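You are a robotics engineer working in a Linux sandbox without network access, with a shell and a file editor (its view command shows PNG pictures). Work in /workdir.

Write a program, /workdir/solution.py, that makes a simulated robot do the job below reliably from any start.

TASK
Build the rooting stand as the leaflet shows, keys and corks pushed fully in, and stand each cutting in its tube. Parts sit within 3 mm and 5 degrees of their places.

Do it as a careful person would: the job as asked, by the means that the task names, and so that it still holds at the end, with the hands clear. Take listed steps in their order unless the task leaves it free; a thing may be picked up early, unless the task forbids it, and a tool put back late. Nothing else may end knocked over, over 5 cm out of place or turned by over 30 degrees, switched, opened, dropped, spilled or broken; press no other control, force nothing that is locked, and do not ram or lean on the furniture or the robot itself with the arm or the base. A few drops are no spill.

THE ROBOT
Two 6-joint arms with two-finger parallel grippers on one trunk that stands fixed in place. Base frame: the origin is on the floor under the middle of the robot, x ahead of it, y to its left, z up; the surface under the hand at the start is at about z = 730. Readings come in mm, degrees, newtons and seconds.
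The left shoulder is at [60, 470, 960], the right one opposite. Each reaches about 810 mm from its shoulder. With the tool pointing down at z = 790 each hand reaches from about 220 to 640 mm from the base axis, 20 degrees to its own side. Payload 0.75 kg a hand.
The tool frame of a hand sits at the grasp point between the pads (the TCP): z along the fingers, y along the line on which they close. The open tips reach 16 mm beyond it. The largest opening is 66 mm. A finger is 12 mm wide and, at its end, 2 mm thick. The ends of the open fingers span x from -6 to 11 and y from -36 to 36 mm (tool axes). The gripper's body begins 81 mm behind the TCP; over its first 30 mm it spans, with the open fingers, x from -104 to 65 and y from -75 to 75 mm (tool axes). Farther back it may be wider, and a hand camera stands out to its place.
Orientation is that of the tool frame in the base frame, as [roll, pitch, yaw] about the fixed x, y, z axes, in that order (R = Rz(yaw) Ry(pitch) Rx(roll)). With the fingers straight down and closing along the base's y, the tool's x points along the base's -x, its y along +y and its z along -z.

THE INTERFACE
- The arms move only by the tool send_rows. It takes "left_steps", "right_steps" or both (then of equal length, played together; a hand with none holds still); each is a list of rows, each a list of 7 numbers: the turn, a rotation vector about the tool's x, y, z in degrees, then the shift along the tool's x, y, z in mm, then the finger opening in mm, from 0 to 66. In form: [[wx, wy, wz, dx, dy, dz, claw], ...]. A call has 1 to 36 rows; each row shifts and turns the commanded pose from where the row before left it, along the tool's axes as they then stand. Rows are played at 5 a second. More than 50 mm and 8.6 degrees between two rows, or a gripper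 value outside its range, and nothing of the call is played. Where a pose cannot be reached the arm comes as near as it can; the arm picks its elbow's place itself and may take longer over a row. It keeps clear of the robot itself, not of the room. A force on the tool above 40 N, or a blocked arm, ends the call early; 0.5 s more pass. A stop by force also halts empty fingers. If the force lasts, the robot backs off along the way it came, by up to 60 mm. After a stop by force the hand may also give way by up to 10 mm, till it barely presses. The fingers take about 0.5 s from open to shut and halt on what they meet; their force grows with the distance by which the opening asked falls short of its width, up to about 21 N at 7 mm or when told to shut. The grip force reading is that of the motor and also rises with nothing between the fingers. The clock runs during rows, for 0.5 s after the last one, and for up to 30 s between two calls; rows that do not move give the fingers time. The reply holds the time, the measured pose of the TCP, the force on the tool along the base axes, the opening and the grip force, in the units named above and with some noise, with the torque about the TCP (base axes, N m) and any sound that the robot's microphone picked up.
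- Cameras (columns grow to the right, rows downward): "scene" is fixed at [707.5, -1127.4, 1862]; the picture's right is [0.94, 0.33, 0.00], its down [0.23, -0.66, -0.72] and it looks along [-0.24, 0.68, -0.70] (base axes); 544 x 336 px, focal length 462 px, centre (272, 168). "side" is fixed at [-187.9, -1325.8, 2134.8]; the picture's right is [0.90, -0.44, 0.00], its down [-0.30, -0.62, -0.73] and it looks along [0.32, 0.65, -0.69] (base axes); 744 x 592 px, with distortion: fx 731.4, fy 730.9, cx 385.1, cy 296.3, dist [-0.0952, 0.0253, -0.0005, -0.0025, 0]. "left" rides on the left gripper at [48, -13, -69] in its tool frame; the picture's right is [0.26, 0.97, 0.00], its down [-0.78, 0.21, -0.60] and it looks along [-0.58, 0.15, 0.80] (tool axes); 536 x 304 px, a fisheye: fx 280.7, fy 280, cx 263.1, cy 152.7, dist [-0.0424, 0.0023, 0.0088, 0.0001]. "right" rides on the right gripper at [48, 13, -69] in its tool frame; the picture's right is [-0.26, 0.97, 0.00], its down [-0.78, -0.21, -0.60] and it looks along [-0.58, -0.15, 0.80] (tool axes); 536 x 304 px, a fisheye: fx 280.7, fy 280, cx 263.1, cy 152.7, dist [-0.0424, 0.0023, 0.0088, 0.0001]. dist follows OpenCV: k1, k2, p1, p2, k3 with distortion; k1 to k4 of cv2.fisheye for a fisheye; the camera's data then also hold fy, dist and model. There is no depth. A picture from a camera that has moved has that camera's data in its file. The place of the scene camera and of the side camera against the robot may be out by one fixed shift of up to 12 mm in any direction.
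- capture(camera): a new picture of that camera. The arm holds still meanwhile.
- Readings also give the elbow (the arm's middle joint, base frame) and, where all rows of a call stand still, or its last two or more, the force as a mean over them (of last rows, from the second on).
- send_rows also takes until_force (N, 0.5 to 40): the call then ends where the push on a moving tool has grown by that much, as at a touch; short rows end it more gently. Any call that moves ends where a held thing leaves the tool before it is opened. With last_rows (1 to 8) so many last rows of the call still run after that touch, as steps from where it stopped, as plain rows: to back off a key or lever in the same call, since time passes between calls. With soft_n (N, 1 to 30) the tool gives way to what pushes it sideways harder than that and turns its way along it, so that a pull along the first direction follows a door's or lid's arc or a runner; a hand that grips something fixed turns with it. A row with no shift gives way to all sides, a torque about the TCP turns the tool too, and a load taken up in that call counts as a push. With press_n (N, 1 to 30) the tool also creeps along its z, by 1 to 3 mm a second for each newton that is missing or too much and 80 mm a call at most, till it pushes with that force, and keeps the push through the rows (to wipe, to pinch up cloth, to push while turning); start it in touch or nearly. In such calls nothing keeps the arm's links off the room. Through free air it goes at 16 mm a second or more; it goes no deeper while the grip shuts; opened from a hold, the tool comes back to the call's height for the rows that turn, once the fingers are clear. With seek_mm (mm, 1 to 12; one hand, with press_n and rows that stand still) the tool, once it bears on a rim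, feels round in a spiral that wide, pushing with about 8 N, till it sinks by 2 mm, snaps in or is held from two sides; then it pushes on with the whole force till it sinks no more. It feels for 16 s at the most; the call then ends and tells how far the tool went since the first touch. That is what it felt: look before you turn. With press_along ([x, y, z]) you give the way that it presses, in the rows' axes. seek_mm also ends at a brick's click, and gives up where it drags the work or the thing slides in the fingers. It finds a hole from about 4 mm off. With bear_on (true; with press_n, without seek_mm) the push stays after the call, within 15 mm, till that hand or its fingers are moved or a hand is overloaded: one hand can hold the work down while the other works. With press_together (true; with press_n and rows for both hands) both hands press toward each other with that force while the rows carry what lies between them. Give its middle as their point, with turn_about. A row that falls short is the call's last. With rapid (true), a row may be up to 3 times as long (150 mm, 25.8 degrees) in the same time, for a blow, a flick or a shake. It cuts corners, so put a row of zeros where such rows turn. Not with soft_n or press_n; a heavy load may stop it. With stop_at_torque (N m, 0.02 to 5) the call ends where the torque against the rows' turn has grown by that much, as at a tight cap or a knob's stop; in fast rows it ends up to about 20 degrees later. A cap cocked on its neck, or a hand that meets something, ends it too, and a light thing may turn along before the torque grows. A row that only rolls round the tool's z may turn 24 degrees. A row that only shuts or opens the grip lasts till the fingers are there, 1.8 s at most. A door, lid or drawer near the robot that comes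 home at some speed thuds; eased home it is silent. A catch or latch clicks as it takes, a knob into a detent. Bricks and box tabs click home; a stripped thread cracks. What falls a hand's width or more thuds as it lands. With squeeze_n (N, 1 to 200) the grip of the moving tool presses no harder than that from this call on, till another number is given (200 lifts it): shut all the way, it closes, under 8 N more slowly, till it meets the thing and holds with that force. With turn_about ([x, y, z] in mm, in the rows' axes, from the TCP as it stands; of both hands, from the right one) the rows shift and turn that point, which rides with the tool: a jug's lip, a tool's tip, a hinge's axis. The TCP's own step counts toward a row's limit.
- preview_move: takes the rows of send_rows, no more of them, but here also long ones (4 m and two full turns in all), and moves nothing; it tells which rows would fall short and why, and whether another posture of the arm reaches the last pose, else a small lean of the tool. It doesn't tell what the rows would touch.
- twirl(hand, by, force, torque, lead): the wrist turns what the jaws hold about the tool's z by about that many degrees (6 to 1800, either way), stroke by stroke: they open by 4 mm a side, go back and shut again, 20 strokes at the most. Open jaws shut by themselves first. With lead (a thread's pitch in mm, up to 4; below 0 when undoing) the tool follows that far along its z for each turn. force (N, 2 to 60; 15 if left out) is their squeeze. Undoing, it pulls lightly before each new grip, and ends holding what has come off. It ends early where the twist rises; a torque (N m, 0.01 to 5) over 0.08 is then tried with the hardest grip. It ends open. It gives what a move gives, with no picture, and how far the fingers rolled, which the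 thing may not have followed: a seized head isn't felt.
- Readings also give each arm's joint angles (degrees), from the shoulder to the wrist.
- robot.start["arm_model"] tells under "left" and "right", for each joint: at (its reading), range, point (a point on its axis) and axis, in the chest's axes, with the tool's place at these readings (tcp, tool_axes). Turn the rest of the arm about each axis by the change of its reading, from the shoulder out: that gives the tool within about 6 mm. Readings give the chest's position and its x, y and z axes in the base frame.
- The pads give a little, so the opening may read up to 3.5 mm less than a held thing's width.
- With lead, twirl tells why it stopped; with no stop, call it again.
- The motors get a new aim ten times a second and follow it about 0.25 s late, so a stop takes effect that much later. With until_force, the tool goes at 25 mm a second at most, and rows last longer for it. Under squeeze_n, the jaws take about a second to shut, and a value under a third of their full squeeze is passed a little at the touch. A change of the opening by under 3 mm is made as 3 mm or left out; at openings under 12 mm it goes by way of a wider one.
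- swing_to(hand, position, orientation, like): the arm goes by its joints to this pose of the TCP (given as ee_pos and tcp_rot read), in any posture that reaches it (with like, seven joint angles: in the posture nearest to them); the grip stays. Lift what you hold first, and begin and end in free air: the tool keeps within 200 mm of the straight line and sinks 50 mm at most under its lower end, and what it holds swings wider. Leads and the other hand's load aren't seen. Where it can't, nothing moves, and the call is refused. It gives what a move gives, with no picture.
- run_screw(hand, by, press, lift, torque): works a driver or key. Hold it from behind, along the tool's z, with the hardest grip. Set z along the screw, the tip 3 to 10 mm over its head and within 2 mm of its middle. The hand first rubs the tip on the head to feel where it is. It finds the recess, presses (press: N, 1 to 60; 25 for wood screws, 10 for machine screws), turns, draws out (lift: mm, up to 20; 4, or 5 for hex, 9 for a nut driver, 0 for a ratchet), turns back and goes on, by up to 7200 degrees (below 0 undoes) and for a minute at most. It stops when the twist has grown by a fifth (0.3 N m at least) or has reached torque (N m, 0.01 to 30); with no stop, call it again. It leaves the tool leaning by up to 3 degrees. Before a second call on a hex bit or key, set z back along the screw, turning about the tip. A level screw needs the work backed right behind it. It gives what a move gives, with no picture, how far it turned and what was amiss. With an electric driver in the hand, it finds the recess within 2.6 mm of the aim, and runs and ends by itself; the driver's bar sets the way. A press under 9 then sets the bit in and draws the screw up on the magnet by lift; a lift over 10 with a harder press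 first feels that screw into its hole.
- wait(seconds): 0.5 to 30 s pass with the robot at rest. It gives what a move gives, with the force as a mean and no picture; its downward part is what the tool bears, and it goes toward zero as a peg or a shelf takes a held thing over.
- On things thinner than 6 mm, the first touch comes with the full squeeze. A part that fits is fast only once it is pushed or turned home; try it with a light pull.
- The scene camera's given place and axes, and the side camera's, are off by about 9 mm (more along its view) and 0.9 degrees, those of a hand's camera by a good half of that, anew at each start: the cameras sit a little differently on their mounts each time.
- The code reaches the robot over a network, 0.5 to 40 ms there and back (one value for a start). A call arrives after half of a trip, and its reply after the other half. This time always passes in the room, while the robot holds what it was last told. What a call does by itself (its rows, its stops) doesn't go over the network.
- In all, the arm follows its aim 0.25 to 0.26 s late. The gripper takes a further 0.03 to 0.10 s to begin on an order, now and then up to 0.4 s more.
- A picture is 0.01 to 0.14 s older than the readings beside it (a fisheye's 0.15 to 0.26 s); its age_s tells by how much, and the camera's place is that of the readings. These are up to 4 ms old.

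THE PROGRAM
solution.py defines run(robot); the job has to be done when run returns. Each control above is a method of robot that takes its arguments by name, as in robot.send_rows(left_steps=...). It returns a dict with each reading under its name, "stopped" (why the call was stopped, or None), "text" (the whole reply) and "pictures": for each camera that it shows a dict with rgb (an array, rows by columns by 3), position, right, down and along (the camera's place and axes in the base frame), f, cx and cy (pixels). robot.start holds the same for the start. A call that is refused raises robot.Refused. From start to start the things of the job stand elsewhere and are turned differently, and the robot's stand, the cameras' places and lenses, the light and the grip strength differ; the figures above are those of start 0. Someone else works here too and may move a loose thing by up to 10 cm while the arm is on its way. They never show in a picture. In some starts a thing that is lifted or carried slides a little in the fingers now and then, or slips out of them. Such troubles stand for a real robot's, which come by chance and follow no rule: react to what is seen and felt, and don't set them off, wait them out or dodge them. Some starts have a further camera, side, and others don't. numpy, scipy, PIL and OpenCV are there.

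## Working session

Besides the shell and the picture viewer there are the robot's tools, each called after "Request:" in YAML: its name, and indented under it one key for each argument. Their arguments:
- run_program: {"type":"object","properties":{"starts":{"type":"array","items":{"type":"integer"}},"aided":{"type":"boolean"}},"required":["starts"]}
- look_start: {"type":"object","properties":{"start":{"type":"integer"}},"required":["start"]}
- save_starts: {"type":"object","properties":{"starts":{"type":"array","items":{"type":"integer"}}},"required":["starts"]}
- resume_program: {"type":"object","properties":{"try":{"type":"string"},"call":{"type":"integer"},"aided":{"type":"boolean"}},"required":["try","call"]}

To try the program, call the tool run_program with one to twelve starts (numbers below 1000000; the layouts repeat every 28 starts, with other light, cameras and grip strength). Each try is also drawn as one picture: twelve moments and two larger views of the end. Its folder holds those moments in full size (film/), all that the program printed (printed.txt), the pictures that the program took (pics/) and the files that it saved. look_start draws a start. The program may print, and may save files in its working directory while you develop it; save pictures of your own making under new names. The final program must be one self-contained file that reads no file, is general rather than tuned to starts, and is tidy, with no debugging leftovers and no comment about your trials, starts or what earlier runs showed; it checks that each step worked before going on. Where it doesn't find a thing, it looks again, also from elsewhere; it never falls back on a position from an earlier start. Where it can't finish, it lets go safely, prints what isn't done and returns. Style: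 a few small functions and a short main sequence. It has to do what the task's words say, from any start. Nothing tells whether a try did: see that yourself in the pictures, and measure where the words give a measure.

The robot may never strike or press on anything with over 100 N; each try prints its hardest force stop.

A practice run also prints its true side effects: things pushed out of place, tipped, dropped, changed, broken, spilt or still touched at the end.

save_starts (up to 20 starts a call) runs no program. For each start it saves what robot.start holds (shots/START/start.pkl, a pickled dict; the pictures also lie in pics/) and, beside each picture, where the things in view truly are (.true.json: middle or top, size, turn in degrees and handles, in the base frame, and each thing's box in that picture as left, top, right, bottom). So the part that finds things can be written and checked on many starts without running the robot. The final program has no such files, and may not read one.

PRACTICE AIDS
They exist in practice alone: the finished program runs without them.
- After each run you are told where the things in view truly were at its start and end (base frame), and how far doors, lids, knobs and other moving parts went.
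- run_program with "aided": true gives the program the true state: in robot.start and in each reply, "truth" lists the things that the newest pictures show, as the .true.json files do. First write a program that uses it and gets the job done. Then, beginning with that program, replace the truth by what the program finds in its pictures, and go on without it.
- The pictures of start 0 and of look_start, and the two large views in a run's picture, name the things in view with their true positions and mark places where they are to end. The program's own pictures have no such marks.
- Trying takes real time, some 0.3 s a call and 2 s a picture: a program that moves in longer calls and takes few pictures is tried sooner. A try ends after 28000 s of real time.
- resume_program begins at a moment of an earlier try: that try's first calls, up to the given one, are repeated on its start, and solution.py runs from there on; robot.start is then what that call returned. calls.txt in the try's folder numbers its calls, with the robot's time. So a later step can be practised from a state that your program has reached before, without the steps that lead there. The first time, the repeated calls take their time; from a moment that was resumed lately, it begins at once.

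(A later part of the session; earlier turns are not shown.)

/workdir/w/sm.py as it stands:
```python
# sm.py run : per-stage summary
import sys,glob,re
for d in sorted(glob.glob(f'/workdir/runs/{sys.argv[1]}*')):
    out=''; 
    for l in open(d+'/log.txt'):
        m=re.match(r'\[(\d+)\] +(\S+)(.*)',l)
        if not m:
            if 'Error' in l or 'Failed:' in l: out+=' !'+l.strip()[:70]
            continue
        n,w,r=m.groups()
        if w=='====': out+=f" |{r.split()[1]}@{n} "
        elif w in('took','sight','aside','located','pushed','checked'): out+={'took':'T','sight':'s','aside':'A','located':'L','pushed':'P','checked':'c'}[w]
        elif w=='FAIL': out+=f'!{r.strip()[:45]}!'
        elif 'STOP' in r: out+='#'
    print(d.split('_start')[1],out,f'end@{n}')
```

Request:
run_program:
  starts: [86,88,90,93,94,96,97,100,101,103,107,109]
  aided: true

```text
start 86: the program ran to its end; ended at 2002 s after 1100 calls; force stops 0; side effects: none; picture: runs/021_start86/film.png
truly, at the start (base frame, mm): stand base middle [540.0, 48.0, 740.0], turned 167.0 degrees; stand upright middle [468.0, 252.0, 794.0], turned -90.0 degrees; tenon key middle [264.0, 235.0, 746.0], turned 167.0 degrees; stand upright middle [556.0, 252.0, 794.0], turned -90.0 degrees; tenon key middle [326.0, 315.0, 749.0], turned -98.0 degrees; wide rail middle [470.0, 404.0, 743.0], turned 0.0 degrees; narrow rail middle [470.0, 324.0, 743.0], turned 0.0 degrees; rooting tube middle [547.0, -140.0, 788.0], turned -42.0 degrees; green cutting middle [435.0, -222.0, 830.0], turned -32.0 degrees; rooting tube middle [664.0, -220.0, 743.0], turned -90.0 degrees; purple cutting middle [536.0, -221.0, 832.0], turned -32.0 degrees; rooting tube middle [280.0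, -64.0, 788.0], turned -155.0 degrees; red cutting middle [335.0, -216.0, 829.0], turned -32.0 degrees; cork collar middle [254.0, -229.0, 742.0], turned -101.0 degrees; cork collar middle [345.0, -35.0, 742.0], turned -63.0 degrees; cork collar middle [298.0, -148.0, 748.0], turned -114.0 degrees
truly, at the end (base frame, mm): stand base middle [339.0, 54.0, 740.0], turned -149.0 degrees; stand upright middle [420.0, 103.0, 787.0], turned 31.0 degrees; tenon key middle [421.0, 104.0, 827.0], turned -149.0 degrees; stand upright middle [257.0, 5.0, 787.0], turned -149.0 degrees; tenon key middle [256.0, 4.0, 827.0], turned 31.0 degrees; wide rail middle [339.0, 54.0, 777.0], turned 31.0 degrees; narrow rail middle [338.0, 54.0, 811.0], turned 31.0 degrees; rooting tube middle [338.0, 54.0, 786.0], turned 26.0 degrees; green cutting middle [382.0, 81.0, 827.0], turned -106.0 degrees; rooting tube middle [294.0, 27.0, 786.0], turned -44.0 degrees; purple cutting middle [340.0, 54.0, 829.0], turned -105.0 degrees; rooting tube middle [384.0, 81.0, 786.0], turned -134.0 degrees; red cutting middle [295.0, 26.0, 826.0], turned 88.0 degrees; cork collar middle [294.0, 27.0, 837.0], turned -151.0 degrees; cork collar middle [338.0, 54.0, 837.0], turned -73.0 degrees; cork collar middle [384.0, 81.0, 837.0], turned 91.0 degrees
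Trouble: the upright has been moved, or something is in the fingers' way.
Trouble: the tube has been moved, or something is in the fingers' way.

start 88: the program ran to its end; ended at 2285 s after 1239 calls; force stops 0; side effects: none; picture: runs/021_start88/film.png
truly, at the start (base frame, mm): stand base middle [485.0, 81.0, 740.0], turned -169.0 degrees; stand upright middle [518.0, 252.0, 794.0], turned -90.0 degrees; tenon key middle [486.0, 210.0, 737.0], turned -176.0 degrees; stand upright middle [606.0, 252.0, 794.0], turned -90.0 degrees; tenon key middle [295.0, 227.0, 737.0], turned -121.0 degrees; wide rail middle [520.0, 404.0, 743.0], turned 0.0 degrees; narrow rail middle [520.0, 324.0, 743.0], turned 0.0 degrees; rooting tube middle [441.0, -156.0, 788.0], turned 113.0 degrees; green cutting middle [491.0, -229.0, 830.0], turned -32.0 degrees; rooting tube middle [593.0, -169.0, 788.0], turned 111.0 degrees; purple cutting middle [592.0, -228.0, 832.0], turned -32.0 degrees; rooting tube middle [414.0, 3.0, 756.0], turned -176.0 degrees; red cutting middle [391.0, -224.0, 829.0], turned -32.0 degrees; cork collar middle [315.0, -140.0, 740.0], turned 61.0 degrees; cork collar middle [676.0, -132.0, 742.0], turned 101.0 degrees; cork collar middle [608.0, -100.0, 748.0], turned -143.0 degrees
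truly, at the end (base frame, mm): stand base middle [387.0, 53.0, 740.0], turned -150.0 degrees; stand upright middle [470.0, 100.0, 787.0], turned 30.0 degrees; tenon key middle [471.0, 101.0, 827.0], turned -150.0 degrees; stand upright middle [305.0, 6.0, 787.0], turned 30.0 degrees; tenon key middle [304.0, 6.0, 827.0], turned 30.0 degrees; wide rail middle [388.0, 54.0, 777.0], turned 30.0 degrees; narrow rail middle [388.0, 54.0, 811.0], turned 30.0 degrees; rooting tube middle [433.0, 79.0, 786.0], turned -135.0 degrees; green cutting middle [432.0, 79.0, 827.0], turned -96.0 degrees; rooting tube middle [388.0, 53.0, 786.0], turned -135.0 degrees; purple cutting middle [389.0, 54.0, 829.0], turned -79.0 degrees; rooting tube middle [342.0, 27.0, 786.0], turned 29.0 degrees; red cutting middle [343.0, 29.0, 826.0], turned 99.0 degrees; cork collar middle [433.0, 79.0, 837.0], turned -62.0 degrees; cork collar middle [342.0, 27.0, 837.0], turned 167.0 degrees; cork collar middle [388.0, 53.0, 838.0], turned -47.0 degrees
Trouble: the key has slipped out of the fingers.

start 90: the program ran to its end; ended at 2665 s after 1453 calls; force stops 0; side effects: none; picture: runs/021_start90/film.png
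truly, at the start (base frame, mm): stand base middle [526.0, 135.0, 740.0], turned -96.0 degrees; stand upright middle [468.0, 302.0, 794.0], turned -90.0 degrees; tenon key middle [311.0, 405.0, 749.0], turned 14.0 degrees; stand upright middle [556.0, 302.0, 794.0], turned -90.0 degrees; tenon key middle [246.0, 300.0, 737.0], turned 130.0 degrees; wide rail middle [470.0, 454.0, 743.0], turned 0.0 degrees; narrow rail middle [470.0, 374.0, 743.0], turned 0.0 degrees; rooting tube middle [448.0, -91.0, 788.0], turned -31.0 degrees; green cutting middle [435.0, -174.0, 830.0], turned -31.0 degrees; rooting tube middle [656.0, -65.0, 743.0], turned -96.0 degrees; purple cutting middle [536.0, -171.0, 832.0], turned -31.0 degrees; rooting tube middle [321.0, 69.0, 743.0], turned 1.0 degrees; red cutting middle [336.0, -169.0, 829.0], turned -31.0 degrees; cork collar middle [371.0, -109.0, 748.0], turned -99.0 degrees; cork collar middle [276.0, -132.0, 748.0], turned 146.0 degrees; cork collar middle [530.0, -116.0, 748.0], turned -49.0 degrees
truly, at the end (base frame, mm): stand base middle [352.0, 104.0, 740.0], turned -150.0 degrees; stand upright middle [433.0, 152.0, 787.0], turned 30.0 degrees; tenon key middle [268.0, 55.0, 827.0], turned 30.0 degrees; stand upright middle [269.0, 56.0, 787.0], turned -150.0 degrees; tenon key middle [434.0, 152.0, 827.0], turned -150.0 degrees; wide rail middle [351.0, 104.0, 777.0], turned 30.0 degrees; narrow rail middle [352.0, 104.0, 811.0], turned 30.0 degrees; rooting tube middle [396.0, 130.0, 786.0], turned -141.0 degrees; green cutting middle [395.0, 129.0, 827.0], turned -79.0 degrees; rooting tube middle [307.0, 77.0, 786.0], turned -103.0 degrees; purple cutting middle [352.0, 104.0, 828.0], turned -81.0 degrees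; rooting tube middle [351.0, 104.0, 786.0], turned -107.0 degrees; red cutting middle [308.0, 78.0, 826.0], turned 90.0 degrees; cork collar middle [351.0, 104.0, 837.0], turned -7.0 degrees; cork collar middle [396.0, 130.0, 837.0], turned 119.0 degrees; cork collar middle [308.0, 78.0, 838.0], turned -104.0 degrees
Trouble: the base has been moved, or something is in the fingers' way.
Trouble: the key has been moved, or something is in the fingers' way.
Trouble: the tube has been moved, or something is in the fingers' way.
Trouble: the tube has slipped out of the fingers.
Trouble: the tube has slipped out of the fingers.
Trouble: the cork has been moved, or something is in the fingers' way.

start 93: the program ran to its end; ended at 1738 s after 986 calls; force stops 0; side effects: none; picture: runs/021_start93/film.png
truly, at the start (base frame, mm): stand base middle [500.0, -32.0, 740.0], turned -41.0 degrees; stand upright middle [468.0, 152.0, 794.0], turned -90.0 degrees; tenon key middle [272.0, 115.0, 741.0], turned 120.0 degrees; stand upright middle [556.0, 152.0, 794.0], turned -90.0 degrees; tenon key middle [256.0, 235.0, 745.0], turned 150.0 degrees; wide rail middle [470.0, 304.0, 743.0], turned 0.0 degrees; narrow rail middle [470.0, 224.0, 743.0], turned 0.0 degrees; rooting tube middle [527.0, -265.0, 788.0], turned -111.0 degrees; green cutting middle [437.0, -332.0, 830.0], turned -30.0 degrees; rooting tube middle [342.0, -258.0, 788.0], turned 148.0 degrees; purple cutting middle [538.0, -328.0, 832.0], turned -30.0 degrees; rooting tube middle [672.0, -323.0, 743.0], turned 89.0 degrees; red cutting middle [338.0, -328.0, 829.0], turned -30.0 degrees; cork collar middle [282.0, -303.0, 748.0], turned -166.0 degrees; cork collar middle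 [306.0, -133.0, 740.0], turned 153.0 degrees; cork collar middle [590.0, -260.0, 748.0], turned 104.0 degrees
truly, at the end (base frame, mm): stand base middle [341.0, 18.0, 740.0], turned 30.0 degrees; stand upright middle [424.0, 66.0, 787.0], turned 30.0 degrees; tenon key middle [425.0, 66.0, 827.0], turned -150.0 degrees; stand upright middle [259.0, -29.0, 787.0], turned -150.0 degrees; tenon key middle [258.0, -29.0, 827.0], turned 30.0 degrees; wide rail middle [342.0, 19.0, 777.0], turned -150.0 degrees; narrow rail middle [342.0, 18.0, 811.0], turned -150.0 degrees; rooting tube middle [341.0, 19.0, 786.0], turned 35.0 degrees; green cutting middle [389.0, 45.0, 827.0], turned 103.0 degrees; rooting tube middle [387.0, 44.0, 786.0], turned 36.0 degrees; purple cutting middle [342.0, 18.0, 828.0], turned -101.0 degrees; rooting tube middle [296.0, -7.0, 786.0], turned -118.0 degrees; red cutting middle [295.0, -6.0, 826.0], turned -121.0 degrees; cork collar middle [296.0, -7.0, 837.0], turned 7.0 degrees; cork collar middle [387.0, 44.0, 837.0], turned 96.0 degrees; cork collar middle [341.0, 19.0, 837.0], turned 160.0 degrees

start 94: the program ran to its end; ended at 1856 s after 1052 calls; force stops 0; side effects: none; picture: runs/021_start94/film.png
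truly, at the start (base frame, mm): stand base middle [461.0, 38.0, 740.0], turned -149.0 degrees; stand upright middle [518.0, 202.0, 794.0], turned -90.0 degrees; tenon key middle [668.0, 184.0, 741.0], turned -90.0 degrees; stand upright middle [606.0, 202.0, 794.0], turned -90.0 degrees; tenon key middle [357.0, 298.0, 749.0], turned -155.0 degrees; wide rail middle [520.0, 354.0, 743.0], turned 0.0 degrees; narrow rail middle [520.0, 274.0, 743.0], turned 0.0 degrees; rooting tube middle [651.0, -135.0, 788.0], turned 179.0 degrees; green cutting middle [487.0, -269.0, 830.0], turned -30.0 degrees; rooting tube middle [466.0, -212.0, 788.0], turned 39.0 degrees; purple cutting middle [588.0, -265.0, 832.0], turned -30.0 degrees; rooting tube middle [729.0, -280.0, 743.0], turned 87.0 degrees; red cutting middle [387.0, -267.0, 829.0], turned -30.0 degrees; cork collar middle [614.0, -197.0, 748.0], turned 6.0 degrees; cork collar middle [307.0, -290.0, 742.0], turned -62.0 degrees; cork collar middle [309.0, -164.0, 740.0], turned -116.0 degrees
truly, at the end (base frame, mm): stand base middle [387.0, 19.0, 740.0], turned -150.0 degrees; stand upright middle [469.0, 67.0, 787.0], turned 30.0 degrees; tenon key middle [469.0, 67.0, 827.0], turned -150.0 degrees; stand upright middle [305.0, -29.0, 787.0], turned -150.0 degrees; tenon key middle [304.0, -29.0, 827.0], turned 30.0 degrees; wide rail middle [386.0, 19.0, 777.0], turned -150.0 degrees; narrow rail middle [386.0, 19.0, 811.0], turned 30.0 degrees; rooting tube middle [387.0, 19.0, 786.0], turned -84.0 degrees; green cutting middle [430.0, 45.0, 827.0], turned -108.0 degrees; rooting tube middle [432.0, 45.0, 786.0], turned -152.0 degrees; purple cutting middle [387.0, 19.0, 828.0], turned -102.0 degrees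; rooting tube middle [342.0, -7.0, 786.0], turned 105.0 degrees; red cutting middle [343.0, -7.0, 826.0], turned 85.0 degrees; cork collar middle [432.0, 45.0, 837.0], turned 88.0 degrees; cork collar middle [342.0, -7.0, 837.0], turned 114.0 degrees; cork collar middle [387.0, 19.0, 837.0], turned 151.0 degrees
Trouble: the narrow rail has slipped out of the fingers.
Trouble: the tube isn't between the fingers.

start 96: the program ran to its end; ended at 1886 s after 1046 calls; force stops 0; side effects: none; picture: runs/021_start96/film.png
truly, at the start (base frame, mm): stand base middle [441.0, -27.0, 740.0], turned 170.0 degrees; stand upright middle [512.0, 146.0, 794.0], turned -91.0 degrees; tenon key middle [384.0, 93.0, 737.0], turned -176.0 degrees; stand upright middle [600.0, 144.0, 794.0], turned -91.0 degrees; tenon key middle [314.0, 183.0, 748.0], turned 32.0 degrees; wide rail middle [517.0, 298.0, 743.0], turned -1.0 degrees; narrow rail middle [515.0, 218.0, 743.0], turned -1.0 degrees; rooting tube middle [633.0, -190.0, 788.0], turned -83.0 degrees; green cutting middle [504.0, -326.0, 830.0], turned -34.0 degrees; rooting tube middle [596.0, -235.0, 788.0], turned -161.0 degrees; purple cutting middle [605.0, -328.0, 832.0], turned -34.0 degrees; rooting tube middle [424.0, -257.0, 788.0], turned -59.0 degrees; red cutting middle [404.0, -317.0, 829.0], turned -34.0 degrees; cork collar middle [331.0, -267.0, 742.0], turned -121.0 degrees; cork collar middle [322.0, -136.0, 740.0], turned 172.0 degrees; cork collar middle [681.0, -328.0, 742.0], turned 62.0 degrees
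truly, at the end (base frame, mm): stand base middle [387.0, 15.0, 740.0], turned -150.0 degrees; stand upright middle [468.0, 64.0, 787.0], turned 30.0 degrees; tenon key middle [469.0, 64.0, 827.0], turned -150.0 degrees; stand upright middle [305.0, -32.0, 787.0], turned -150.0 degrees; tenon key middle [304.0, -33.0, 827.0], turned 30.0 degrees; wide rail middle [387.0, 16.0, 777.0], turned -150.0 degrees; narrow rail middle [387.0, 16.0, 811.0], turned -150.0 degrees; rooting tube middle [342.0, -11.0, 786.0], turned -74.0 degrees; green cutting middle [430.0, 43.0, 827.0], turned -140.0 degrees; rooting tube middle [387.0, 16.0, 786.0], turned -75.0 degrees; purple cutting middle [388.0, 16.0, 828.0], turned -104.0 degrees; rooting tube middle [431.0, 42.0, 786.0], turned 63.0 degrees; red cutting middle [341.0, -10.0, 826.0], turned -143.0 degrees; cork collar middle [387.0, 16.0, 837.0], turned 34.0 degrees; cork collar middle [431.0, 42.0, 837.0], turned 63.0 degrees; cork collar middle [342.0, -11.0, 837.0], turned 132.0 degrees
Trouble: the upright has slipped out of the fingers.

start 97: the program ran to its end; ended at 2609 s after 1458 calls; force stops 0; side effects: none; picture: runs/021_start97/film.png
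truly, at the start (base frame, mm): stand base middle [502.0, 147.0, 740.0], turned 170.0 degrees; stand upright middle [468.0, 302.0, 794.0], turned -90.0 degrees; tenon key middle [316.0, 428.0, 749.0], turned -175.0 degrees; stand upright middle [556.0, 302.0, 794.0], turned -90.0 degrees; tenon key middle [269.0, 308.0, 748.0], turned -18.0 degrees; wide rail middle [470.0, 454.0, 743.0], turned 0.0 degrees; narrow rail middle [470.0, 374.0, 743.0], turned 0.0 degrees; rooting tube middle [378.0, 56.0, 743.0], turned -2.0 degrees; green cutting middle [454.0, -187.0, 830.0], turned -31.0 degrees; rooting tube middle [298.0, -178.0, 788.0], turned 99.0 degrees; purple cutting middle [555.0, -186.0, 832.0], turned -31.0 degrees; rooting tube middle [661.0, -82.0, 767.0], turned -29.0 degrees; red cutting middle [354.0, -186.0, 829.0], turned -31.0 degrees; cork collar middle [457.0, -124.0, 748.0], turned -83.0 degrees; cork collar middle [556.0, -71.0, 748.0], turned 22.0 degrees; cork collar middle [272.0, -64.0, 742.0], turned -95.0 degrees
truly, at the end (base frame, mm): stand base middle [343.0, 99.0, 740.0], turned -151.0 degrees; stand upright middle [426.0, 145.0, 787.0], turned -151.0 degrees; tenon key middle [427.0, 144.0, 827.0], turned -151.0 degrees; stand upright middle [261.0, 52.0, 787.0], turned 29.0 degrees; tenon key middle [260.0, 51.0, 827.0], turned 29.0 degrees; wide rail middle [344.0, 98.0, 777.0], turned 29.0 degrees; narrow rail middle [344.0, 98.0, 811.0], turned 29.0 degrees; rooting tube middle [344.0, 98.0, 786.0], turned -23.0 degrees; green cutting middle [388.0, 122.0, 827.0], turned -37.0 degrees; rooting tube middle [389.0, 124.0, 786.0], turned 69.0 degrees; purple cutting middle [345.0, 99.0, 829.0], turned -85.0 degrees; rooting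 tube middle [298.0, 73.0, 786.0], turned -2.0 degrees; red cutting middle [298.0, 74.0, 826.0], turned 99.0 degrees; cork collar middle [389.0, 124.0, 837.0], turned 34.0 degrees; cork collar middle [298.0, 73.0, 837.0], turned 63.0 degrees; cork collar middle [344.0, 98.0, 837.0], turned -172.0 degrees
Trouble: the tube has slipped out of the fingers.
Trouble: the narrow rail has slipped out of the fingers.
Trouble: the narrow rail has slipped out of the fingers.
Trouble: the tube has slipped out of the fingers.

start 100: the program ran to its end; ended at 1903 s after 1029 calls; force stops 0; side effects: none; picture: runs/021_start100/film.png
truly, at the start (base frame, mm): stand base middle [478.0, 96.0, 740.0], turned 8.0 degrees; stand upright middle [468.0, 252.0, 794.0], turned -90.0 degrees; tenon key middle [317.0, 316.0, 749.0], turned 49.0 degrees; stand upright middle [556.0, 252.0, 794.0], turned -90.0 degrees; tenon key middle [288.0, 266.0, 749.0], turned 169.0 degrees; wide rail middle [470.0, 404.0, 743.0], turned 0.0 degrees; narrow rail middle [470.0, 324.0, 743.0], turned 0.0 degrees; rooting tube middle [632.0, -135.0, 769.0], turned 124.0 degrees; green cutting middle [426.0, -207.0, 830.0], turned -29.0 degrees; rooting tube middle [287.0, 33.0, 743.0], turned 1.0 degrees; purple cutting middle [527.0, -201.0, 832.0], turned -29.0 degrees; rooting tube middle [294.0, -101.0, 788.0], turned -69.0 degrees; red cutting middle [326.0, -206.0, 829.0], turned -29.0 degrees; cork collar middle [546.0, -49.0, 748.0], turned -96.0 degrees; cork collar middle [408.0, -115.0, 748.0], turned -64.0 degrees; cork collar middle [501.0, -154.0, 748.0], turned 172.0 degrees
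truly, at the end (base frame, mm): stand base middle [345.0, 63.0, 740.0], turned 31.0 degrees; stand upright middle [427.0, 111.0, 787.0], turned -149.0 degrees; tenon key middle [263.0, 14.0, 827.0], turned 31.0 degrees; stand upright middle [264.0, 15.0, 787.0], turned 31.0 degrees; tenon key middle [428.0, 112.0, 827.0], turned -149.0 degrees; wide rail middle [345.0, 63.0, 778.0], turned 31.0 degrees; narrow rail middle [345.0, 63.0, 811.0], turned 31.0 degrees; rooting tube middle [300.0, 37.0, 786.0], turned -7.0 degrees; green cutting middle [389.0, 90.0, 827.0], turned -121.0 degrees; rooting tube middle [345.0, 63.0, 786.0], turned 129.0 degrees; purple cutting middle [346.0, 63.0, 828.0], turned -99.0 degrees; red cutting middle [299.0, 37.0, 826.0], turned -106.0 degrees; cork collar middle [300.0, 37.0, 837.0], turned -107.0 degrees; cork collar middle [345.0, 63.0, 837.0], turned 110.0 degrees; cork collar middle [390.0, 90.0, 837.0], turned -91.0 degrees; brush cup middle [415.0, 493.0, 763.0], turned -90.0 degrees

start 101: the program ran to its end; ended at 2104 s after 1226 calls; force stops 0; side effects: none; picture: runs/021_start101/film.png
truly, at the start (base frame, mm): stand base middle [545.0, -15.0, 740.0], turned 32.0 degrees; stand upright middle [498.0, 164.0, 794.0], turned -91.0 degrees; tenon key middle [314.0, 269.0, 749.0], turned 119.0 degrees; stand upright middle [586.0, 163.0, 794.0], turned -91.0 degrees; tenon key middle [392.0, 153.0, 749.0], turned -18.0 degrees; wide rail middle [501.0, 316.0, 743.0], turned -1.0 degrees; narrow rail middle [501.0, 236.0, 743.0], turned -1.0 degrees; rooting tube middle [411.0, -273.0, 788.0], turned -29.0 degrees; green cutting middle [486.0, -331.0, 830.0], turned -27.0 degrees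; rooting tube middle [477.0, -266.0, 788.0], turned 140.0 degrees; purple cutting middle [586.0, -323.0, 832.0], turned -27.0 degrees; rooting tube middle [321.0, -98.0, 743.0], turned -175.0 degrees; red cutting middle [386.0, -333.0, 829.0], turned -27.0 degrees; cork collar middle [634.0, -235.0, 748.0], turned 82.0 degrees; cork collar middle [624.0, -170.0, 748.0], turned 145.0 degrees; cork collar middle [302.0, -299.0, 743.0], turned -135.0 degrees
truly, at the end (base frame, mm): stand base middle [384.0, 18.0, 740.0], turned 31.0 degrees; stand upright middle [466.0, 67.0, 787.0], turned 31.0 degrees; tenon key middle [466.0, 67.0, 827.0], turned -148.0 degrees; stand upright middle [303.0, -30.0, 787.0], turned -149.0 degrees; tenon key middle [302.0, -31.0, 827.0], turned 30.0 degrees; wide rail middle [384.0, 18.0, 777.0], turned -149.0 degrees; narrow rail middle [384.0, 19.0, 811.0], turned 31.0 degrees; rooting tube middle [385.0, 18.0, 786.0], turned 130.0 degrees; green cutting middle [428.0, 45.0, 827.0], turned -94.0 degrees; rooting tube middle [429.0, 45.0, 786.0], turned -69.0 degrees; purple cutting middle [386.0, 18.0, 829.0], turned -104.0 degrees; rooting tube middle [340.0, -8.0, 786.0], turned 71.0 degrees; red cutting middle [342.0, -7.0, 826.0], turned 105.0 degrees; cork collar middle [385.0, 18.0, 837.0], turned 135.0 degrees; cork collar middle [429.0, 45.0, 837.0], turned -154.0 degrees; cork collar middle [340.0, -8.0, 838.0], turned 119.0 degrees
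Trouble: the upright has been moved, or something is in the fingers' way.
Trouble: the upright has been moved, or something is in the fingers' way.
Trouble: the upright has been moved, or something is in the fingers' way.
Trouble: the tube was the wrong way up.

start 103: the program ran to its end; ended at 1962 s after 1109 calls; force stops 0; side effects: none; picture: runs/021_start103/film.png
truly, at the start (base frame, mm): stand base middle [520.0, -12.0, 740.0], turned -90.0 degrees; stand upright middle [518.0, 152.0, 794.0], turned -90.0 degrees; tenon key middle [413.0, 131.0, 749.0], turned 90.0 degrees; stand upright middle [606.0, 152.0, 794.0], turned -90.0 degrees; tenon key middle [305.0, 228.0, 737.0], turned -97.0 degrees; wide rail middle [468.0, 309.0, 743.0], turned -1.0 degrees; narrow rail middle [539.0, 220.0, 743.0], turned 4.0 degrees; rooting tube middle [402.0, -131.0, 780.0], turned 41.0 degrees; green cutting middle [496.0, -318.0, 830.0], turned -29.0 degrees; rooting tube middle [339.0, -73.0, 743.0], turned -175.0 degrees; purple cutting middle [597.0, -313.0, 832.0], turned -29.0 degrees; rooting tube middle [595.0, -214.0, 788.0], turned -160.0 degrees; red cutting middle [397.0, -316.0, 829.0], turned -29.0 degrees; cork collar middle [642.0, -219.0, 748.0], turned 5.0 degrees; cork collar middle [322.0, -348.0, 743.0], turned 81.0 degrees; cork collar middle [313.0, -269.0, 740.0], turned 58.0 degrees
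truly, at the end (base frame, mm): stand base middle [387.0, 22.0, 740.0], turned -150.0 degrees; stand upright middle [469.0, 70.0, 787.0], turned 30.0 degrees; tenon key middle [304.0, -25.0, 827.0], turned 30.0 degrees; stand upright middle [305.0, -25.0, 787.0], turned -150.0 degrees; tenon key middle [470.0, 71.0, 827.0], turned -150.0 degrees; wide rail middle [387.0, 23.0, 777.0], turned -150.0 degrees; narrow rail middle [387.0, 23.0, 811.0], turned 30.0 degrees; rooting tube middle [432.0, 49.0, 786.0], turned -49.0 degrees; green cutting middle [430.0, 49.0, 827.0], turned -118.0 degrees; rooting tube middle [387.0, 22.0, 786.0], turned 66.0 degrees; purple cutting middle [387.0, 22.0, 828.0], turned -101.0 degrees; rooting tube middle [342.0, -4.0, 786.0], turned -158.0 degrees; red cutting middle [343.0, -4.0, 826.0], turned 105.0 degrees; cork collar middle [387.0, 22.0, 837.0], turned 16.0 degrees; cork collar middle [342.0, -4.0, 837.0], turned -51.0 degrees; cork collar middle [432.0, 49.0, 837.0], turned -165.0 degrees

start 107: the program ran to its end; ended at 2514 s after 1367 calls; force stops 0; side effects: none; picture: runs/021_start107/film.png
truly, at the start (base frame, mm): stand base middle [426.0, 61.0, 740.0], turned 31.0 degrees; stand upright middle [468.0, 202.0, 794.0], turned -90.0 degrees; tenon key middle [256.0, 197.0, 745.0], turned -163.0 degrees; stand upright middle [556.0, 202.0, 794.0], turned -90.0 degrees; tenon key middle [286.0, 271.0, 749.0], turned 18.0 degrees; wide rail middle [470.0, 354.0, 743.0], turned 0.0 degrees; narrow rail middle [470.0, 274.0, 743.0], turned 0.0 degrees; rooting tube middle [377.0, -40.0, 756.0], turned 175.0 degrees; green cutting middle [475.0, -255.0, 830.0], turned -19.0 degrees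; rooting tube middle [270.0, -57.0, 743.0], turned 12.0 degrees; purple cutting middle [574.0, -235.0, 832.0], turned -19.0 degrees; rooting tube middle [544.0, -102.0, 788.0], turned -52.0 degrees; red cutting middle [377.0, -273.0, 829.0], turned -19.0 degrees; cork collar middle [308.0, -254.0, 748.0], turned 109.0 degrees; cork collar middle [599.0, -155.0, 748.0], turned 35.0 degrees; cork collar middle [364.0, -181.0, 748.0], turned -18.0 degrees
truly, at the end (base frame, mm): stand base middle [351.0, 19.0, 740.0], turned 30.0 degrees; stand upright middle [434.0, 65.0, 787.0], turned -151.0 degrees; tenon key middle [435.0, 66.0, 827.0], turned -151.0 degrees; stand upright middle [269.0, -29.0, 787.0], turned -150.0 degrees; tenon key middle [268.0, -29.0, 827.0], turned 29.0 degrees; wide rail middle [352.0, 19.0, 777.0], turned 30.0 degrees; narrow rail middle [352.0, 19.0, 811.0], turned -150.0 degrees; rooting tube middle [397.0, 45.0, 786.0], turned 135.0 degrees; green cutting middle [395.0, 46.0, 827.0], turned -119.0 degrees; rooting tube middle [306.0, -7.0, 786.0], turned 120.0 degrees; purple cutting middle [352.0, 18.0, 828.0], turned -49.0 degrees; rooting tube middle [351.0, 19.0, 786.0], turned 54.0 degrees; red cutting middle [306.0, -7.0, 826.0], turned 96.0 degrees; cork collar middle [397.0, 45.0, 837.0], turned -122.0 degrees; cork collar middle [306.0, -7.0, 837.0], turned 29.0 degrees; cork collar middle [351.0, 19.0, 837.0], turned 98.0 degrees
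Trouble: the key won't go fully in.
Trouble: the tube has slipped out of the fingers.
Trouble: the red cutting has been moved, or something is in the fingers' way.

start 109: the program ran to its end; ended at 1425 s after 710 calls; force stops 0; side effects: none; picture: runs/021_start109/film.png
truly, at the start (base frame, mm): stand base middle [477.0, 24.0, 740.0], turned -22.0 degrees; stand upright middle [455.0, 187.0, 794.0], turned -87.0 degrees; tenon key middle [365.0, 179.0, 749.0], turned -87.0 degrees; stand upright middle [543.0, 192.0, 794.0], turned -87.0 degrees; tenon key middle [261.0, 240.0, 749.0], turned 92.0 degrees; wide rail middle [449.0, 339.0, 743.0], turned 3.0 degrees; narrow rail middle [453.0, 259.0, 743.0], turned 3.0 degrees; rooting tube middle [378.0, -165.0, 788.0], turned 105.0 degrees; green cutting middle [443.0, -255.0, 830.0], turned -29.0 degrees; rooting tube middle [587.0, -188.0, 788.0], turned 44.0 degrees; purple cutting middle [544.0, -249.0, 832.0], turned -29.0 degrees; rooting tube middle [660.0, -101.0, 765.0], turned 77.0 degrees; red cutting middle [343.0, -254.0, 829.0], turned -29.0 degrees; cork collar middle [294.0, -207.0, 748.0], turned 52.0 degrees; cork collar middle [304.0, -133.0, 748.0], turned 135.0 degrees; cork collar middle [267.0, -266.0, 742.0], turned -116.0 degrees
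truly, at the end (base frame, mm): stand base middle [341.0, 20.0, 740.0], turned 31.0 degrees; stand upright middle [423.0, 68.0, 787.0], turned 31.0 degrees; tenon key middle [365.0, 179.0, 749.0], turned -87.0 degrees; stand upright middle [260.0, -28.0, 787.0], turned -149.0 degrees; tenon key middle [261.0, 240.0, 749.0], turned 92.0 degrees; wide rail middle [340.0, 23.0, 803.0], turned -149.0 degrees; narrow rail middle [453.0, 259.0, 743.0], turned 3.0 degrees; rooting tube middle [378.0, -165.0, 788.0], turned 105.0 degrees; green cutting middle [443.0, -255.0, 830.0], turned -29.0 degrees; rooting tube middle [587.0, -188.0, 788.0], turned 44.0 degrees; purple cutting middle [544.0, -249.0, 832.0], turned -29.0 degrees; rooting tube middle [660.0, -101.0, 765.0], turned 77.0 degrees; red cutting middle [343.0, -254.0, 829.0], turned -29.0 degrees; cork collar middle [294.0, -207.0, 748.0], turned 52.0 degrees; cork collar middle [304.0, -133.0, 748.0], turned 135.0 degrees; cork collar middle [267.0, -266.0, 742.0], turned -116.0 degrees
Trouble: the wide rail has slipped out of the fingers.
Trouble: the wide rail isn't in its place.
Trouble: the wide rail isn't in its place.
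Trouble: the wide rail isn't in its place.
Trouble: the wide rail isn't in its place.
Trouble: the wide rail isn't in its place.
led(f"the {part.kind.name} isn't in its place")
<run_path>.Failed: the wide rail isn't in its place
```

```bash
cd /workdir; python3 w/sm.py 021 | cut -c1-900; for s in 86 88 90 93 94 96 97 100 101 103 107; do tail -1 runs/021_start$s/log.txt | sed 's/  */ /g;s/\[ /[/g;s/\. / /g;s/\.\]/]/g' | cut -c1-420; done
```

```text
100  |0@0  |1@50 LTssALTL |2@113 LTssc |3@153 LTssc |4@192 LTssc |5@236 LTssc |6@275 LTsscPPPc |7@330 LTsscPPPc |8@391 cc |9@407 LTssc |10@464 LTssc |11@521 LTsssALTssALTssc |12@667 LTsscPc |13@723 LTsscPc |14@777 LTsscPc |15@831 cc |16@846 LTssc |17@893 LTssc |18@948 LTssc |19@1000 cPPPcc end@1029
101  |0@0  |1@50 LTssssALTL |2@145 LTssc |3@189 L!the upright has been moved, or something is i!L!the upright has been moved, or something is i!L!the upright has been moved, or something is i!LTssc |4@278 LTssc |5@327 LTssc |6@370 LTsscPPPc |7@428 LTsscPPPc |8@542 cc |9@555 LTssssssscTssA!the tube was the wrong way up!LTssc |10@766 LTssc |11@815 LTssc |12@872 LTsscPc |13@924 LTsscPc |14@981 LTssc |15@1019 ccPPPcc |16@1055 LTssc |17@1112 LTssc |18@1163 LTssc |19@1211 cc end@1226
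103  |0@0  |1@50 LTssALTssALTL |2@154 LTssc |3@197 LTssssc |4@261 LTssc |5@313 LTssc |6@354 LTsscPPPc |7@410 LTssALTsscPPPc |8@502 cPPPcPPPccPPPcc |9@571 LTssc |10@626 LTssc |11@687 LTssc |12@735 LTsscPc |13@789 LTsscPc |14@840 LTsscPc |15@895 ccPPPcc |16@934 LTssc |17@987 LTssc |18@1039 LTssc |19@1094 cc end@1109
107  |0@0  |1@50 LTssALTssALTL |2@161 LTssc |3@204 LTssc |4@238 LTsssc |5@301 LTssc |6@347 LTsscPPPcPPPcPPPcPPPcPPP!the key won't go fully in!cPPPc |7@494 LTsscPPPc |8@561 cc |9@575 LT!the tube isn't to be seen!!the tube has slipped out of the fingers!c |10@679 LTssssc |11@758 LTssALTssc |12@843 LTsscPc |13@904 LTsscPc |14@958 LTsscPc |15@1008 ccPPPccPPPccPPPccPPPccPPPc |16@1133 LTssc |17@1188 LTssc |18@1246 L!the red cutting has been moved, or something !LTssc |19@1312 cPPPccPPPcc end@1367
109  |0@0  |1@50 LTL |2@76 LTssc |3@115 LTssc |4@160 LT!the wide rail isn't to be seen!!the wide rail has slipped out of the fingers!!the wide rail isn't to be seen!!the wide rail isn't in its place!!the wide rail isn't to be seen!!the wide rail isn't in its place!!the wide rail isn't to be seen!!the wide rail isn't in its place!!the wide rail isn't to be seen!!the wide rail isn't in its place!!the wide rail isn't to be seen!!the wide rail isn't in its place! !<run_path>.Failed: the wide rail isn't in its place end@710
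86  |0@0  |1@50 LTL |2@75 LTssc |3@113 L!the upright has been moved, or something is i!LTssc |4@162 LTssc |5@210 LTssc |6@255 LTsscPPPc |7@315 LTsscPPPc |8@375 cc |9@391 LTssc |10@443 LTssc |11@493 LTssAL!the tube has been moved, or something is in t!LTssALTssc |12@632 LTsscPc |13@684 LTsscPc |14@738 LTssALTsscPc |15@876 cc |16@891 LTssc |17@940 LTssc |18@999 LTssc |19@1046 cPPPccPPPcc end@1100
88  |0@0  |1@50 LTssALTL |2@111 LTsssc |3@172 LTssc |4@215 LTssc |5@259 LTssc |6@302 LTL!the key has slipped out of the fingers!LTssALTsscPPPc |7@437 LTssALTssALTsscPPPc |8@576 cPPPccPPPcc |9@632 LTssc |10@679 LTssc |11@729 LTssc |12@776 LTssscPc |13@846 LTsscPc |14@900 LTssALTsscPc |15@986 cPPPccPPPcc |16@1040 LTssc |17@1111 LTssc |18@1174 LTssc |19@1223 cc end@1239
90  |0@0  |1@50 LTssAL!the base has been moved, or something is in t!LTL |2@153 LTssc |3@192 LTssc |4@232 LTssc |5@286 LTssc |6@326 L!the key has been moved, or something is in th!LTsscPPPc |7@401 LTssALTssALTsscPPPc |8@537 cc |9@554 LTssc |10@606 LTssc |11@663 L!the tube has been moved, or something is in t!LTssALTL!the tube has slipped out of the fingers!LTsssssssALT#L!the tube has slipped out of the fingers!LTssc |12@949 LTsscPc |13@1003 LTsscPc |14@1059 L!the cork has been moved, or something is in t!LTssALTsscPc |15@1169 ccPPPcPPPccPPPccPPPcc |16@1268 LTssc |17@1322 LTssc |18@1382 LTssc |19@1436 cc end@1453
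93  |0@0  |1@50 LTL |2@76 LTssc |3@116 LTssc |4@156 LTsssc |5@220 LTssc |6@265 LTsscPPPc |7@326 LTsscPPPc |8@385 cc |9@398 LTssc |10@448 LTssc |11@499 LTssALTssc |12@601 LTssscPc |13@668 LTsscPc |14@721 LTsscPc |15@772 ccPPPcc |16@812 LTssc |17@862 LTssc |18@917 LTssc |19@970 cc end@986
94  |0@0  |1@50 LTL |2@79 LTssc |3@123 LTsssc |4@178 LTssc |5@222 LT#L!the narrow rail has slipped out of the finger!LTssc |6@287 LTsscPPPc |7@350 LTsssscPPPc |8@439 cc |9@452 LTssc |10@506 LTssc |11@563 L!the tube isn't between the fingers!LTssALTssc |12@677 LTsscPc |13@730 LTsscPc |14@779 LTsscPc |15@834 ccPPPcc |16@871 LTssc |17@930 LTssc |18@986 LTssc |19@1037 cc end@1052
96  |0@0  |1@50 LTL |2@75 LTssc |3@118 LTL!the upright has slipped out of the fingers!c |4@153 LTssc |5@204 LTssc |6@248 LTsscPPPc |7@312 LTssALTssALTsscPPPc |8@442 cc |9@455 LTssc |10@508 LTssc |11@570 LTssc |12@620 LTsscPc |13@675 LTssscPc |14@742 LTssALTsscPc |15@830 ccPPPcc |16@871 LTssc |17@922 LTssc |18@981 LTssc |19@1031 cc end@1046
97  |0@0  |1@50 LTL!the tube has slipped out of the fingers!LTssALTL |2@145 LTssc |3@183 LTssc |4@224 LTssc |5@271 LTL!the narrow rail has slipped out of the finger!LTL!the narrow rail has slipped out of the finger!LTssc |6@363 LTsscPPPc |7@425 LTsscPPPc |8@489 cPPPccPPPccPPPccPPPccPPPccPPPc |9@628 LTssssc |10@708 LTsssALTssc |11@819 LTsssALTssALTL!the tube has slipped out of the fingers!LTssALTssc |12@1035 LTsscPc |13@1096 LTsscPc |14@1150 LTsscPc |15@1205 cPPPcPPPccPPPcc |16@1279 LTssc |17@1328 LTssc |18@1385 LTssc |19@1441 cc end@1458
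[1100] end TRUE ight[-95 -0 57]t0 key[-96 -1 97]t0 ight[96 -0 57]t0 key[97 0 97]t0 rail[0 0 47]t0 rail[1 -1 81]t0 tube[1 -1 56]t0 ting[-51 -1 97]t4 tube[52 -0 56]t0 ting[-1 1 99]t1 tube[-52 0 56]t0 ting[52 1 96]t0 llar[52 -0 107]t0 llar[1 -1 107]t0 llar[-52 0 107]t0 
[1239] end TRUE ight[-95 1 57]t0 key[-97 0 97]t0 ight[95 -0 57]t0 key[95 -1 97]t0 rail[-1 -0 47]t0 rail[-1 -0 81]t0 tube[-53 0 56]t0 ting[-52 -0 97]t5 tube[-1 0 56]t0 ting[-2 0 99]t2 tube[52 0 56]t0 ting[50 -1 96]t0 llar[-53 0 107]t0 llar[52 0 107]t0 llar[-1 0 108]t0 
[1453] end TRUE ight[-94 -1 57]t0 key[97 0 97]t0 ight[96 0 57]t0 key[-95 -1 97]t0 rail[1 -1 47]t0 rail[0 -0 81]t0 tube[-51 -1 56]t0 ting[-50 -0 97]t3 tube[52 1 56]t0 ting[0 -0 98]t5 tube[1 -1 56]t0 ting[51 1 96]t0 llar[1 -1 107]t0 llar[-51 -1 107]t0 llar[51 1 108]t0 
[986] end TRUE ight[96 0 57]t0 key[97 -0 97]t0 ight[-95 0 57]t0 key[-95 1 97]t0 rail[1 0 47]t0 rail[1 -0 81]t0 tube[1 1 56]t0 ting[55 -1 97]t4 tube[53 -0 56]t0 ting[1 -0 98]t4 tube[-51 1 56]t0 ting[-52 2 96]t5 llar[-51 1 107]t0 llar[53 -0 107]t0 llar[1 1 107]t0 
[1052] end TRUE ight[-95 -1 57]t0 key[-95 -1 97]t0 ight[95 1 57]t0 key[96 0 97]t0 rail[1 -0 47]t0 rail[1 -0 81]t0 tube[0 0 56]t0 ting[-50 -1 97]t5 tube[-52 -0 56]t0 ting[0 0 98]t4 tube[52 0 56]t0 ting[51 1 96]t4 llar[-52 -0 107]t0 llar[52 0 107]t0 llar[0 0 107]t0 
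[1046] end TRUE ight[-95 -2 57]t0 key[-96 -1 97]t0 ight[95 -0 57]t0 key[96 0 97]t0 rail[-0 -1 47]t0 rail[-0 -1 81]t0 tube[52 0 56]t0 ting[-51 -3 97]t5 tube[-0 -1 56]t0 ting[-1 -0 98]t4 tube[-52 -1 56]t0 ting[52 -1 96]t5 llar[-0 -1 107]t0 llar[-52 -1 107]t0 llar[52 0 107]t0 
[1458] end TRUE ight[-95 0 57]t0 key[-95 1 97]t0 ight[95 1 57]t0 key[96 2 97]t0 rail[-0 1 47]t0 rail[-0 1 81]t0 tube[-0 1 56]t0 ting[-51 2 97]t3 tube[-52 0 56]t0 ting[-2 1 99]t2 tube[52 1 56]t0 ting[51 0 96]t2 llar[-52 0 107]t0 llar[52 1 107]t0 llar[-0 1 107]t0 
[1029] end TRUE ight[95 -1 57]t0 key[-96 0 97]t0 ight[-94 1 57]t0 key[96 -1 97]t0 rail[0 -0 48]t0 rail[0 -0 81]t0 tube[-52 1 56]t0 ting[52 0 97]t5 tube[0 -0 56]t0 ting[1 -1 98]t4 tube[52 -0 56]t0 ting[-53 1 96]t4 llar[-52 1 107]t0 llar[0 -0 107]t0 llar[52 -0 107]t0 
[1226] end TRUE ight[96 -0 57]t0 key[96 -0 97]t0 ight[-94 1 57]t0 key[-96 0 97]t0 rail[0 -0 47]t0 rail[1 1 81]t0 tube[1 -1 56]t0 ting[52 0 97]t5 tube[52 -0 56]t0 ting[2 -1 99]t3 tube[-51 0 56]t0 ting[-49 0 96]t0 llar[1 -1 107]t0 llar[52 -0 107]t0 llar[-51 0 108]t0 
[1109] end TRUE ight[-95 -1 57]t0 key[95 -1 97]t0 ight[95 -0 57]t0 key[-96 -1 97]t0 rail[-0 -1 47]t0 rail[-0 -1 81]t0 tube[-52 -1 56]t0 ting[-51 -2 97]t5 tube[0 0 56]t0 ting[0 0 98]t5 tube[52 0 56]t0 ting[51 1 96]t2 llar[0 0 107]t0 llar[52 0 107]t0 llar[-52 -1 107]t0 
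[1367] end TRUE ight[95 -2 57]t0 key[96 -1 97]t0 ight[-95 -1 57]t0 key[-96 -0 97]t0 rail[1 -0 47]t0 rail[1 -0 81]t0 tube[53 -0 56]t0 ting[52 1 97]t4 tube[-52 -0 56]t0 ting[0 -1 98]t4 tube[-0 0 56]t0 ting[-52 -0 96]t2 llar[53 -0 107]t0 llar[-52 -0 107]t0 llar[-0 0 107]t0 
```

View /workdir/runs/021_start109/film.png

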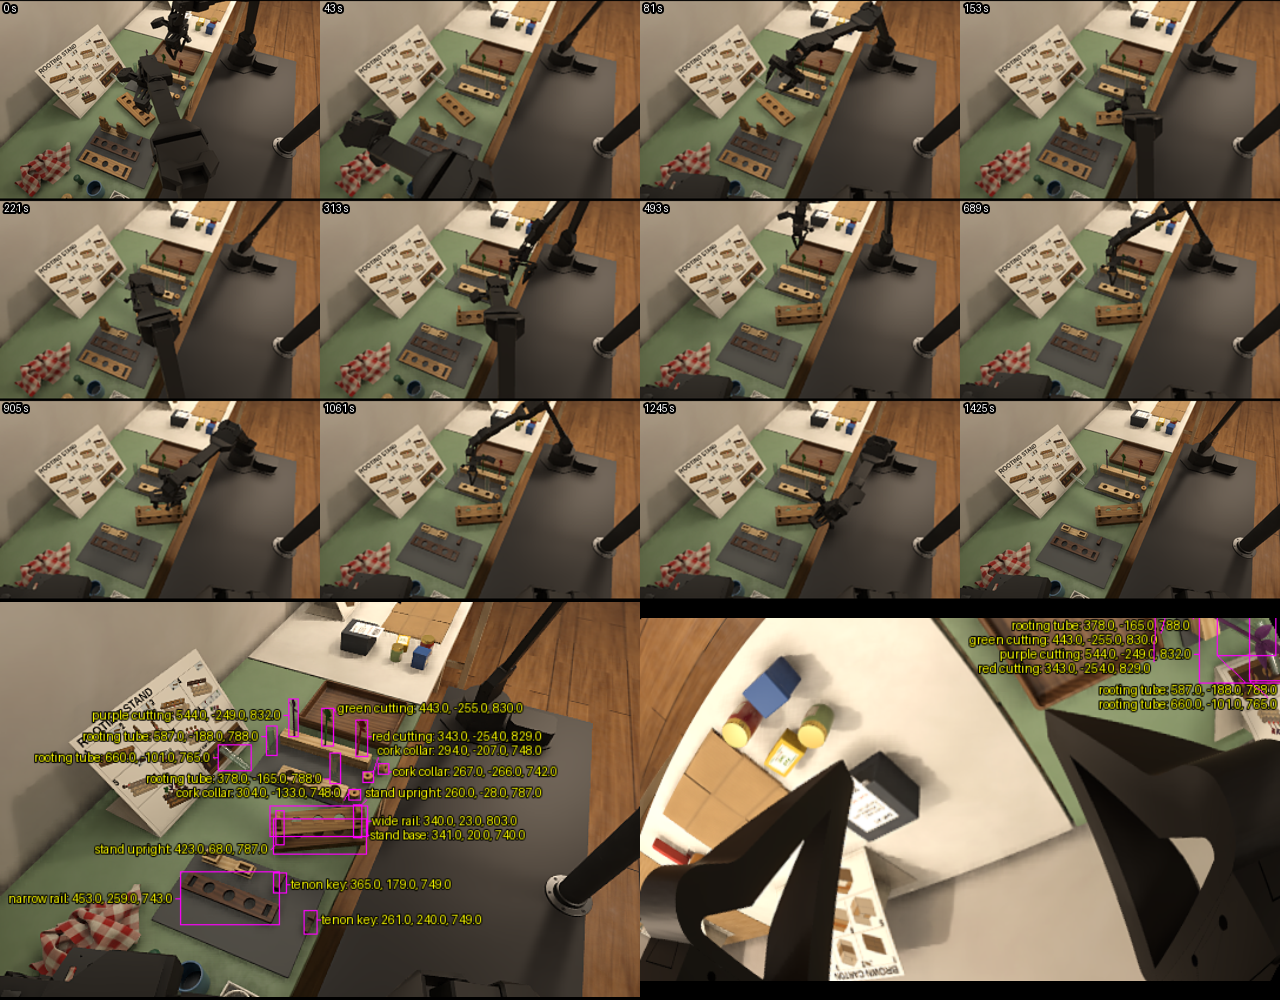

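```bash
cd /workdir; for s in 90 94 97; do echo "== $s"; grep -n -B14 "slipped" runs/021_start$s/log.txt | grep -E "took|DROP|heard|STOP|located|slipped|line" | sed 's/  */ /g;s/\[ /[/g;s/\b0\.\([0-9]\)/.\1/g' | cut -c1-170; done | tail -42; grep -h -A3 "^\[[0-9]*\] took" runs/021_start97/log.txt | head -0
```

```text
697-[737] took tube m0.71 comfort .08 w25.6 lean 50 left (531,53,13)t90h6
698-[738] line [-1. .3 -1.3 -.1 .3 -.1] F [9.9 -3.8 -7.7] 
700-[741] line [-.3 .9 -2.5 -.2 .1 0. ] F [10.7 -3.9 -5.2] 
708-[749] located tube (534,64,13)t89h4 TRUE d[-6. -2. 0.]t90
709:[749] FAIL the tube has slipped out of the fingers
817-[876] line [-.3 -.1 .5 .1 -0. 0. ] F [-7.4 -8.5 2.1] 
819-[877] took tube m0.70 comfort .73 w25.6 lean 20 right (481,-36,13)t1h20
820-[878] line [-.4 -.4 -.1 .1 .1 -.4] F [-.6 .6 .7] STOP stopped in row 6 (right hand): the held thing left the tool; the commanded pose is now the measured one
822-[880] line [-.2 -.9 -5. -.4 .2 -0. ] F [10.3 11.6 -1.1] 
830-[888] located tube (481,-37,13)t0h109 TRUE d[-6. 1. 0.]t0
831:[888] FAIL the tube has slipped out of the fingers
== 94
216-[234] line [-1.5 .9 -1.7 .1 .2 .2] F [1.7 -.7 3.4] 
217-[236] line [-.5 -.8 -0. .1 .4 -.2] F [-9.3 3. 4.6] 
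219-[237] took narrow rail m0.70 comfort .57 w44 lean 0 left (525,274,7)t0h180
220-[238] line [1.5 -.3 1.3 -0. -.3 .1] F [-3.6 2.1 .4] STOP stopped in row 6 (left hand): the held thing left the tool; the commanded pose is now the measured one
222-[240] line [-.3 .2 -2.2 -0. .1 .3] F [2.6 -.8 -5.8] 
229-[248] located narrow rail (525,276,9)t0h180 TRUE d[4. 1. 1.]t0
230:[248] FAIL the narrow rail has slipped out of the fingers
== 97
62-[69] line [.7 -.1 -.3 0. .1 -.1] F [1. -1.2 2.3] 
64-[70] took tube m0.71 comfort .43 w25.6 lean 2 left (383,11,13)t90h178
65-[71] line [.8 -1.2 -2. .2 .1 -.2] F [1. -.5 -5.9] 
67-[74] line [-0. -.8 -2.7 -.1 .1 -.1] F [.8 -.3 -6. ] 
75-[82] located tube (356,32,15)t91h122 TRUE d[5. 7. 1.]t90
76:[82] FAIL the tube has slipped out of the fingers
273-[286] line [-.2 .3 -.9 -0. .1 .4] F [2.2 .5 3.5] 
275-[287] took narrow rail m0.75 comfort .98 w44 lean 0 left (470,381,9)t0h1
276-[288] line [2. -1. 1.6 -0. -.3 -.1] F [.8 -.9 -7.2] 
277-[288] DROP narrow rail (472,380,56)t0h1 [245.5 177.6 56.4] z[-.4 .2] h-28.9
280-[292] line [1.3 -.3 .8 .1 -.1 -.1] F [1.6 .4 -6.6] 
286-[298] located narrow rail (472,381,11)t0h1 TRUE d[0. 7. 3.]t0
287:[298] FAIL the narrow rail has slipped out of the fingers
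296-[308] line [-.5 1.1 -2.2 -.1 .1 -0. ] F [1.1 .3 2.9] 
297-[310] line [.3 -.4 -.4 -0. -.1 -.3] F [-2.5 .5 4.4] 
299-[311] took narrow rail m0.74 comfort .90 w44 lean 0 left (472,381,9)t0h0
300-[312] line [-.1 -.4 .9 -.1 -.1 0. ] F [-.1 .1 -7.3] 
302-[315] line [-1.3 .8 -.8 .2 0. -0. ] F [.3 0. -5.1] 
309-[323] located narrow rail (474,359,11)t0h5 TRUE d[0. 6. 3.]t0
310:[323] FAIL the narrow rail has slipped out of the fingers
898-[944] located tube (333,224,14)t91h-17 TRUE d[1. 1. -0.]t90
899:[944] FAIL the tube has slipped out of the fingers
```

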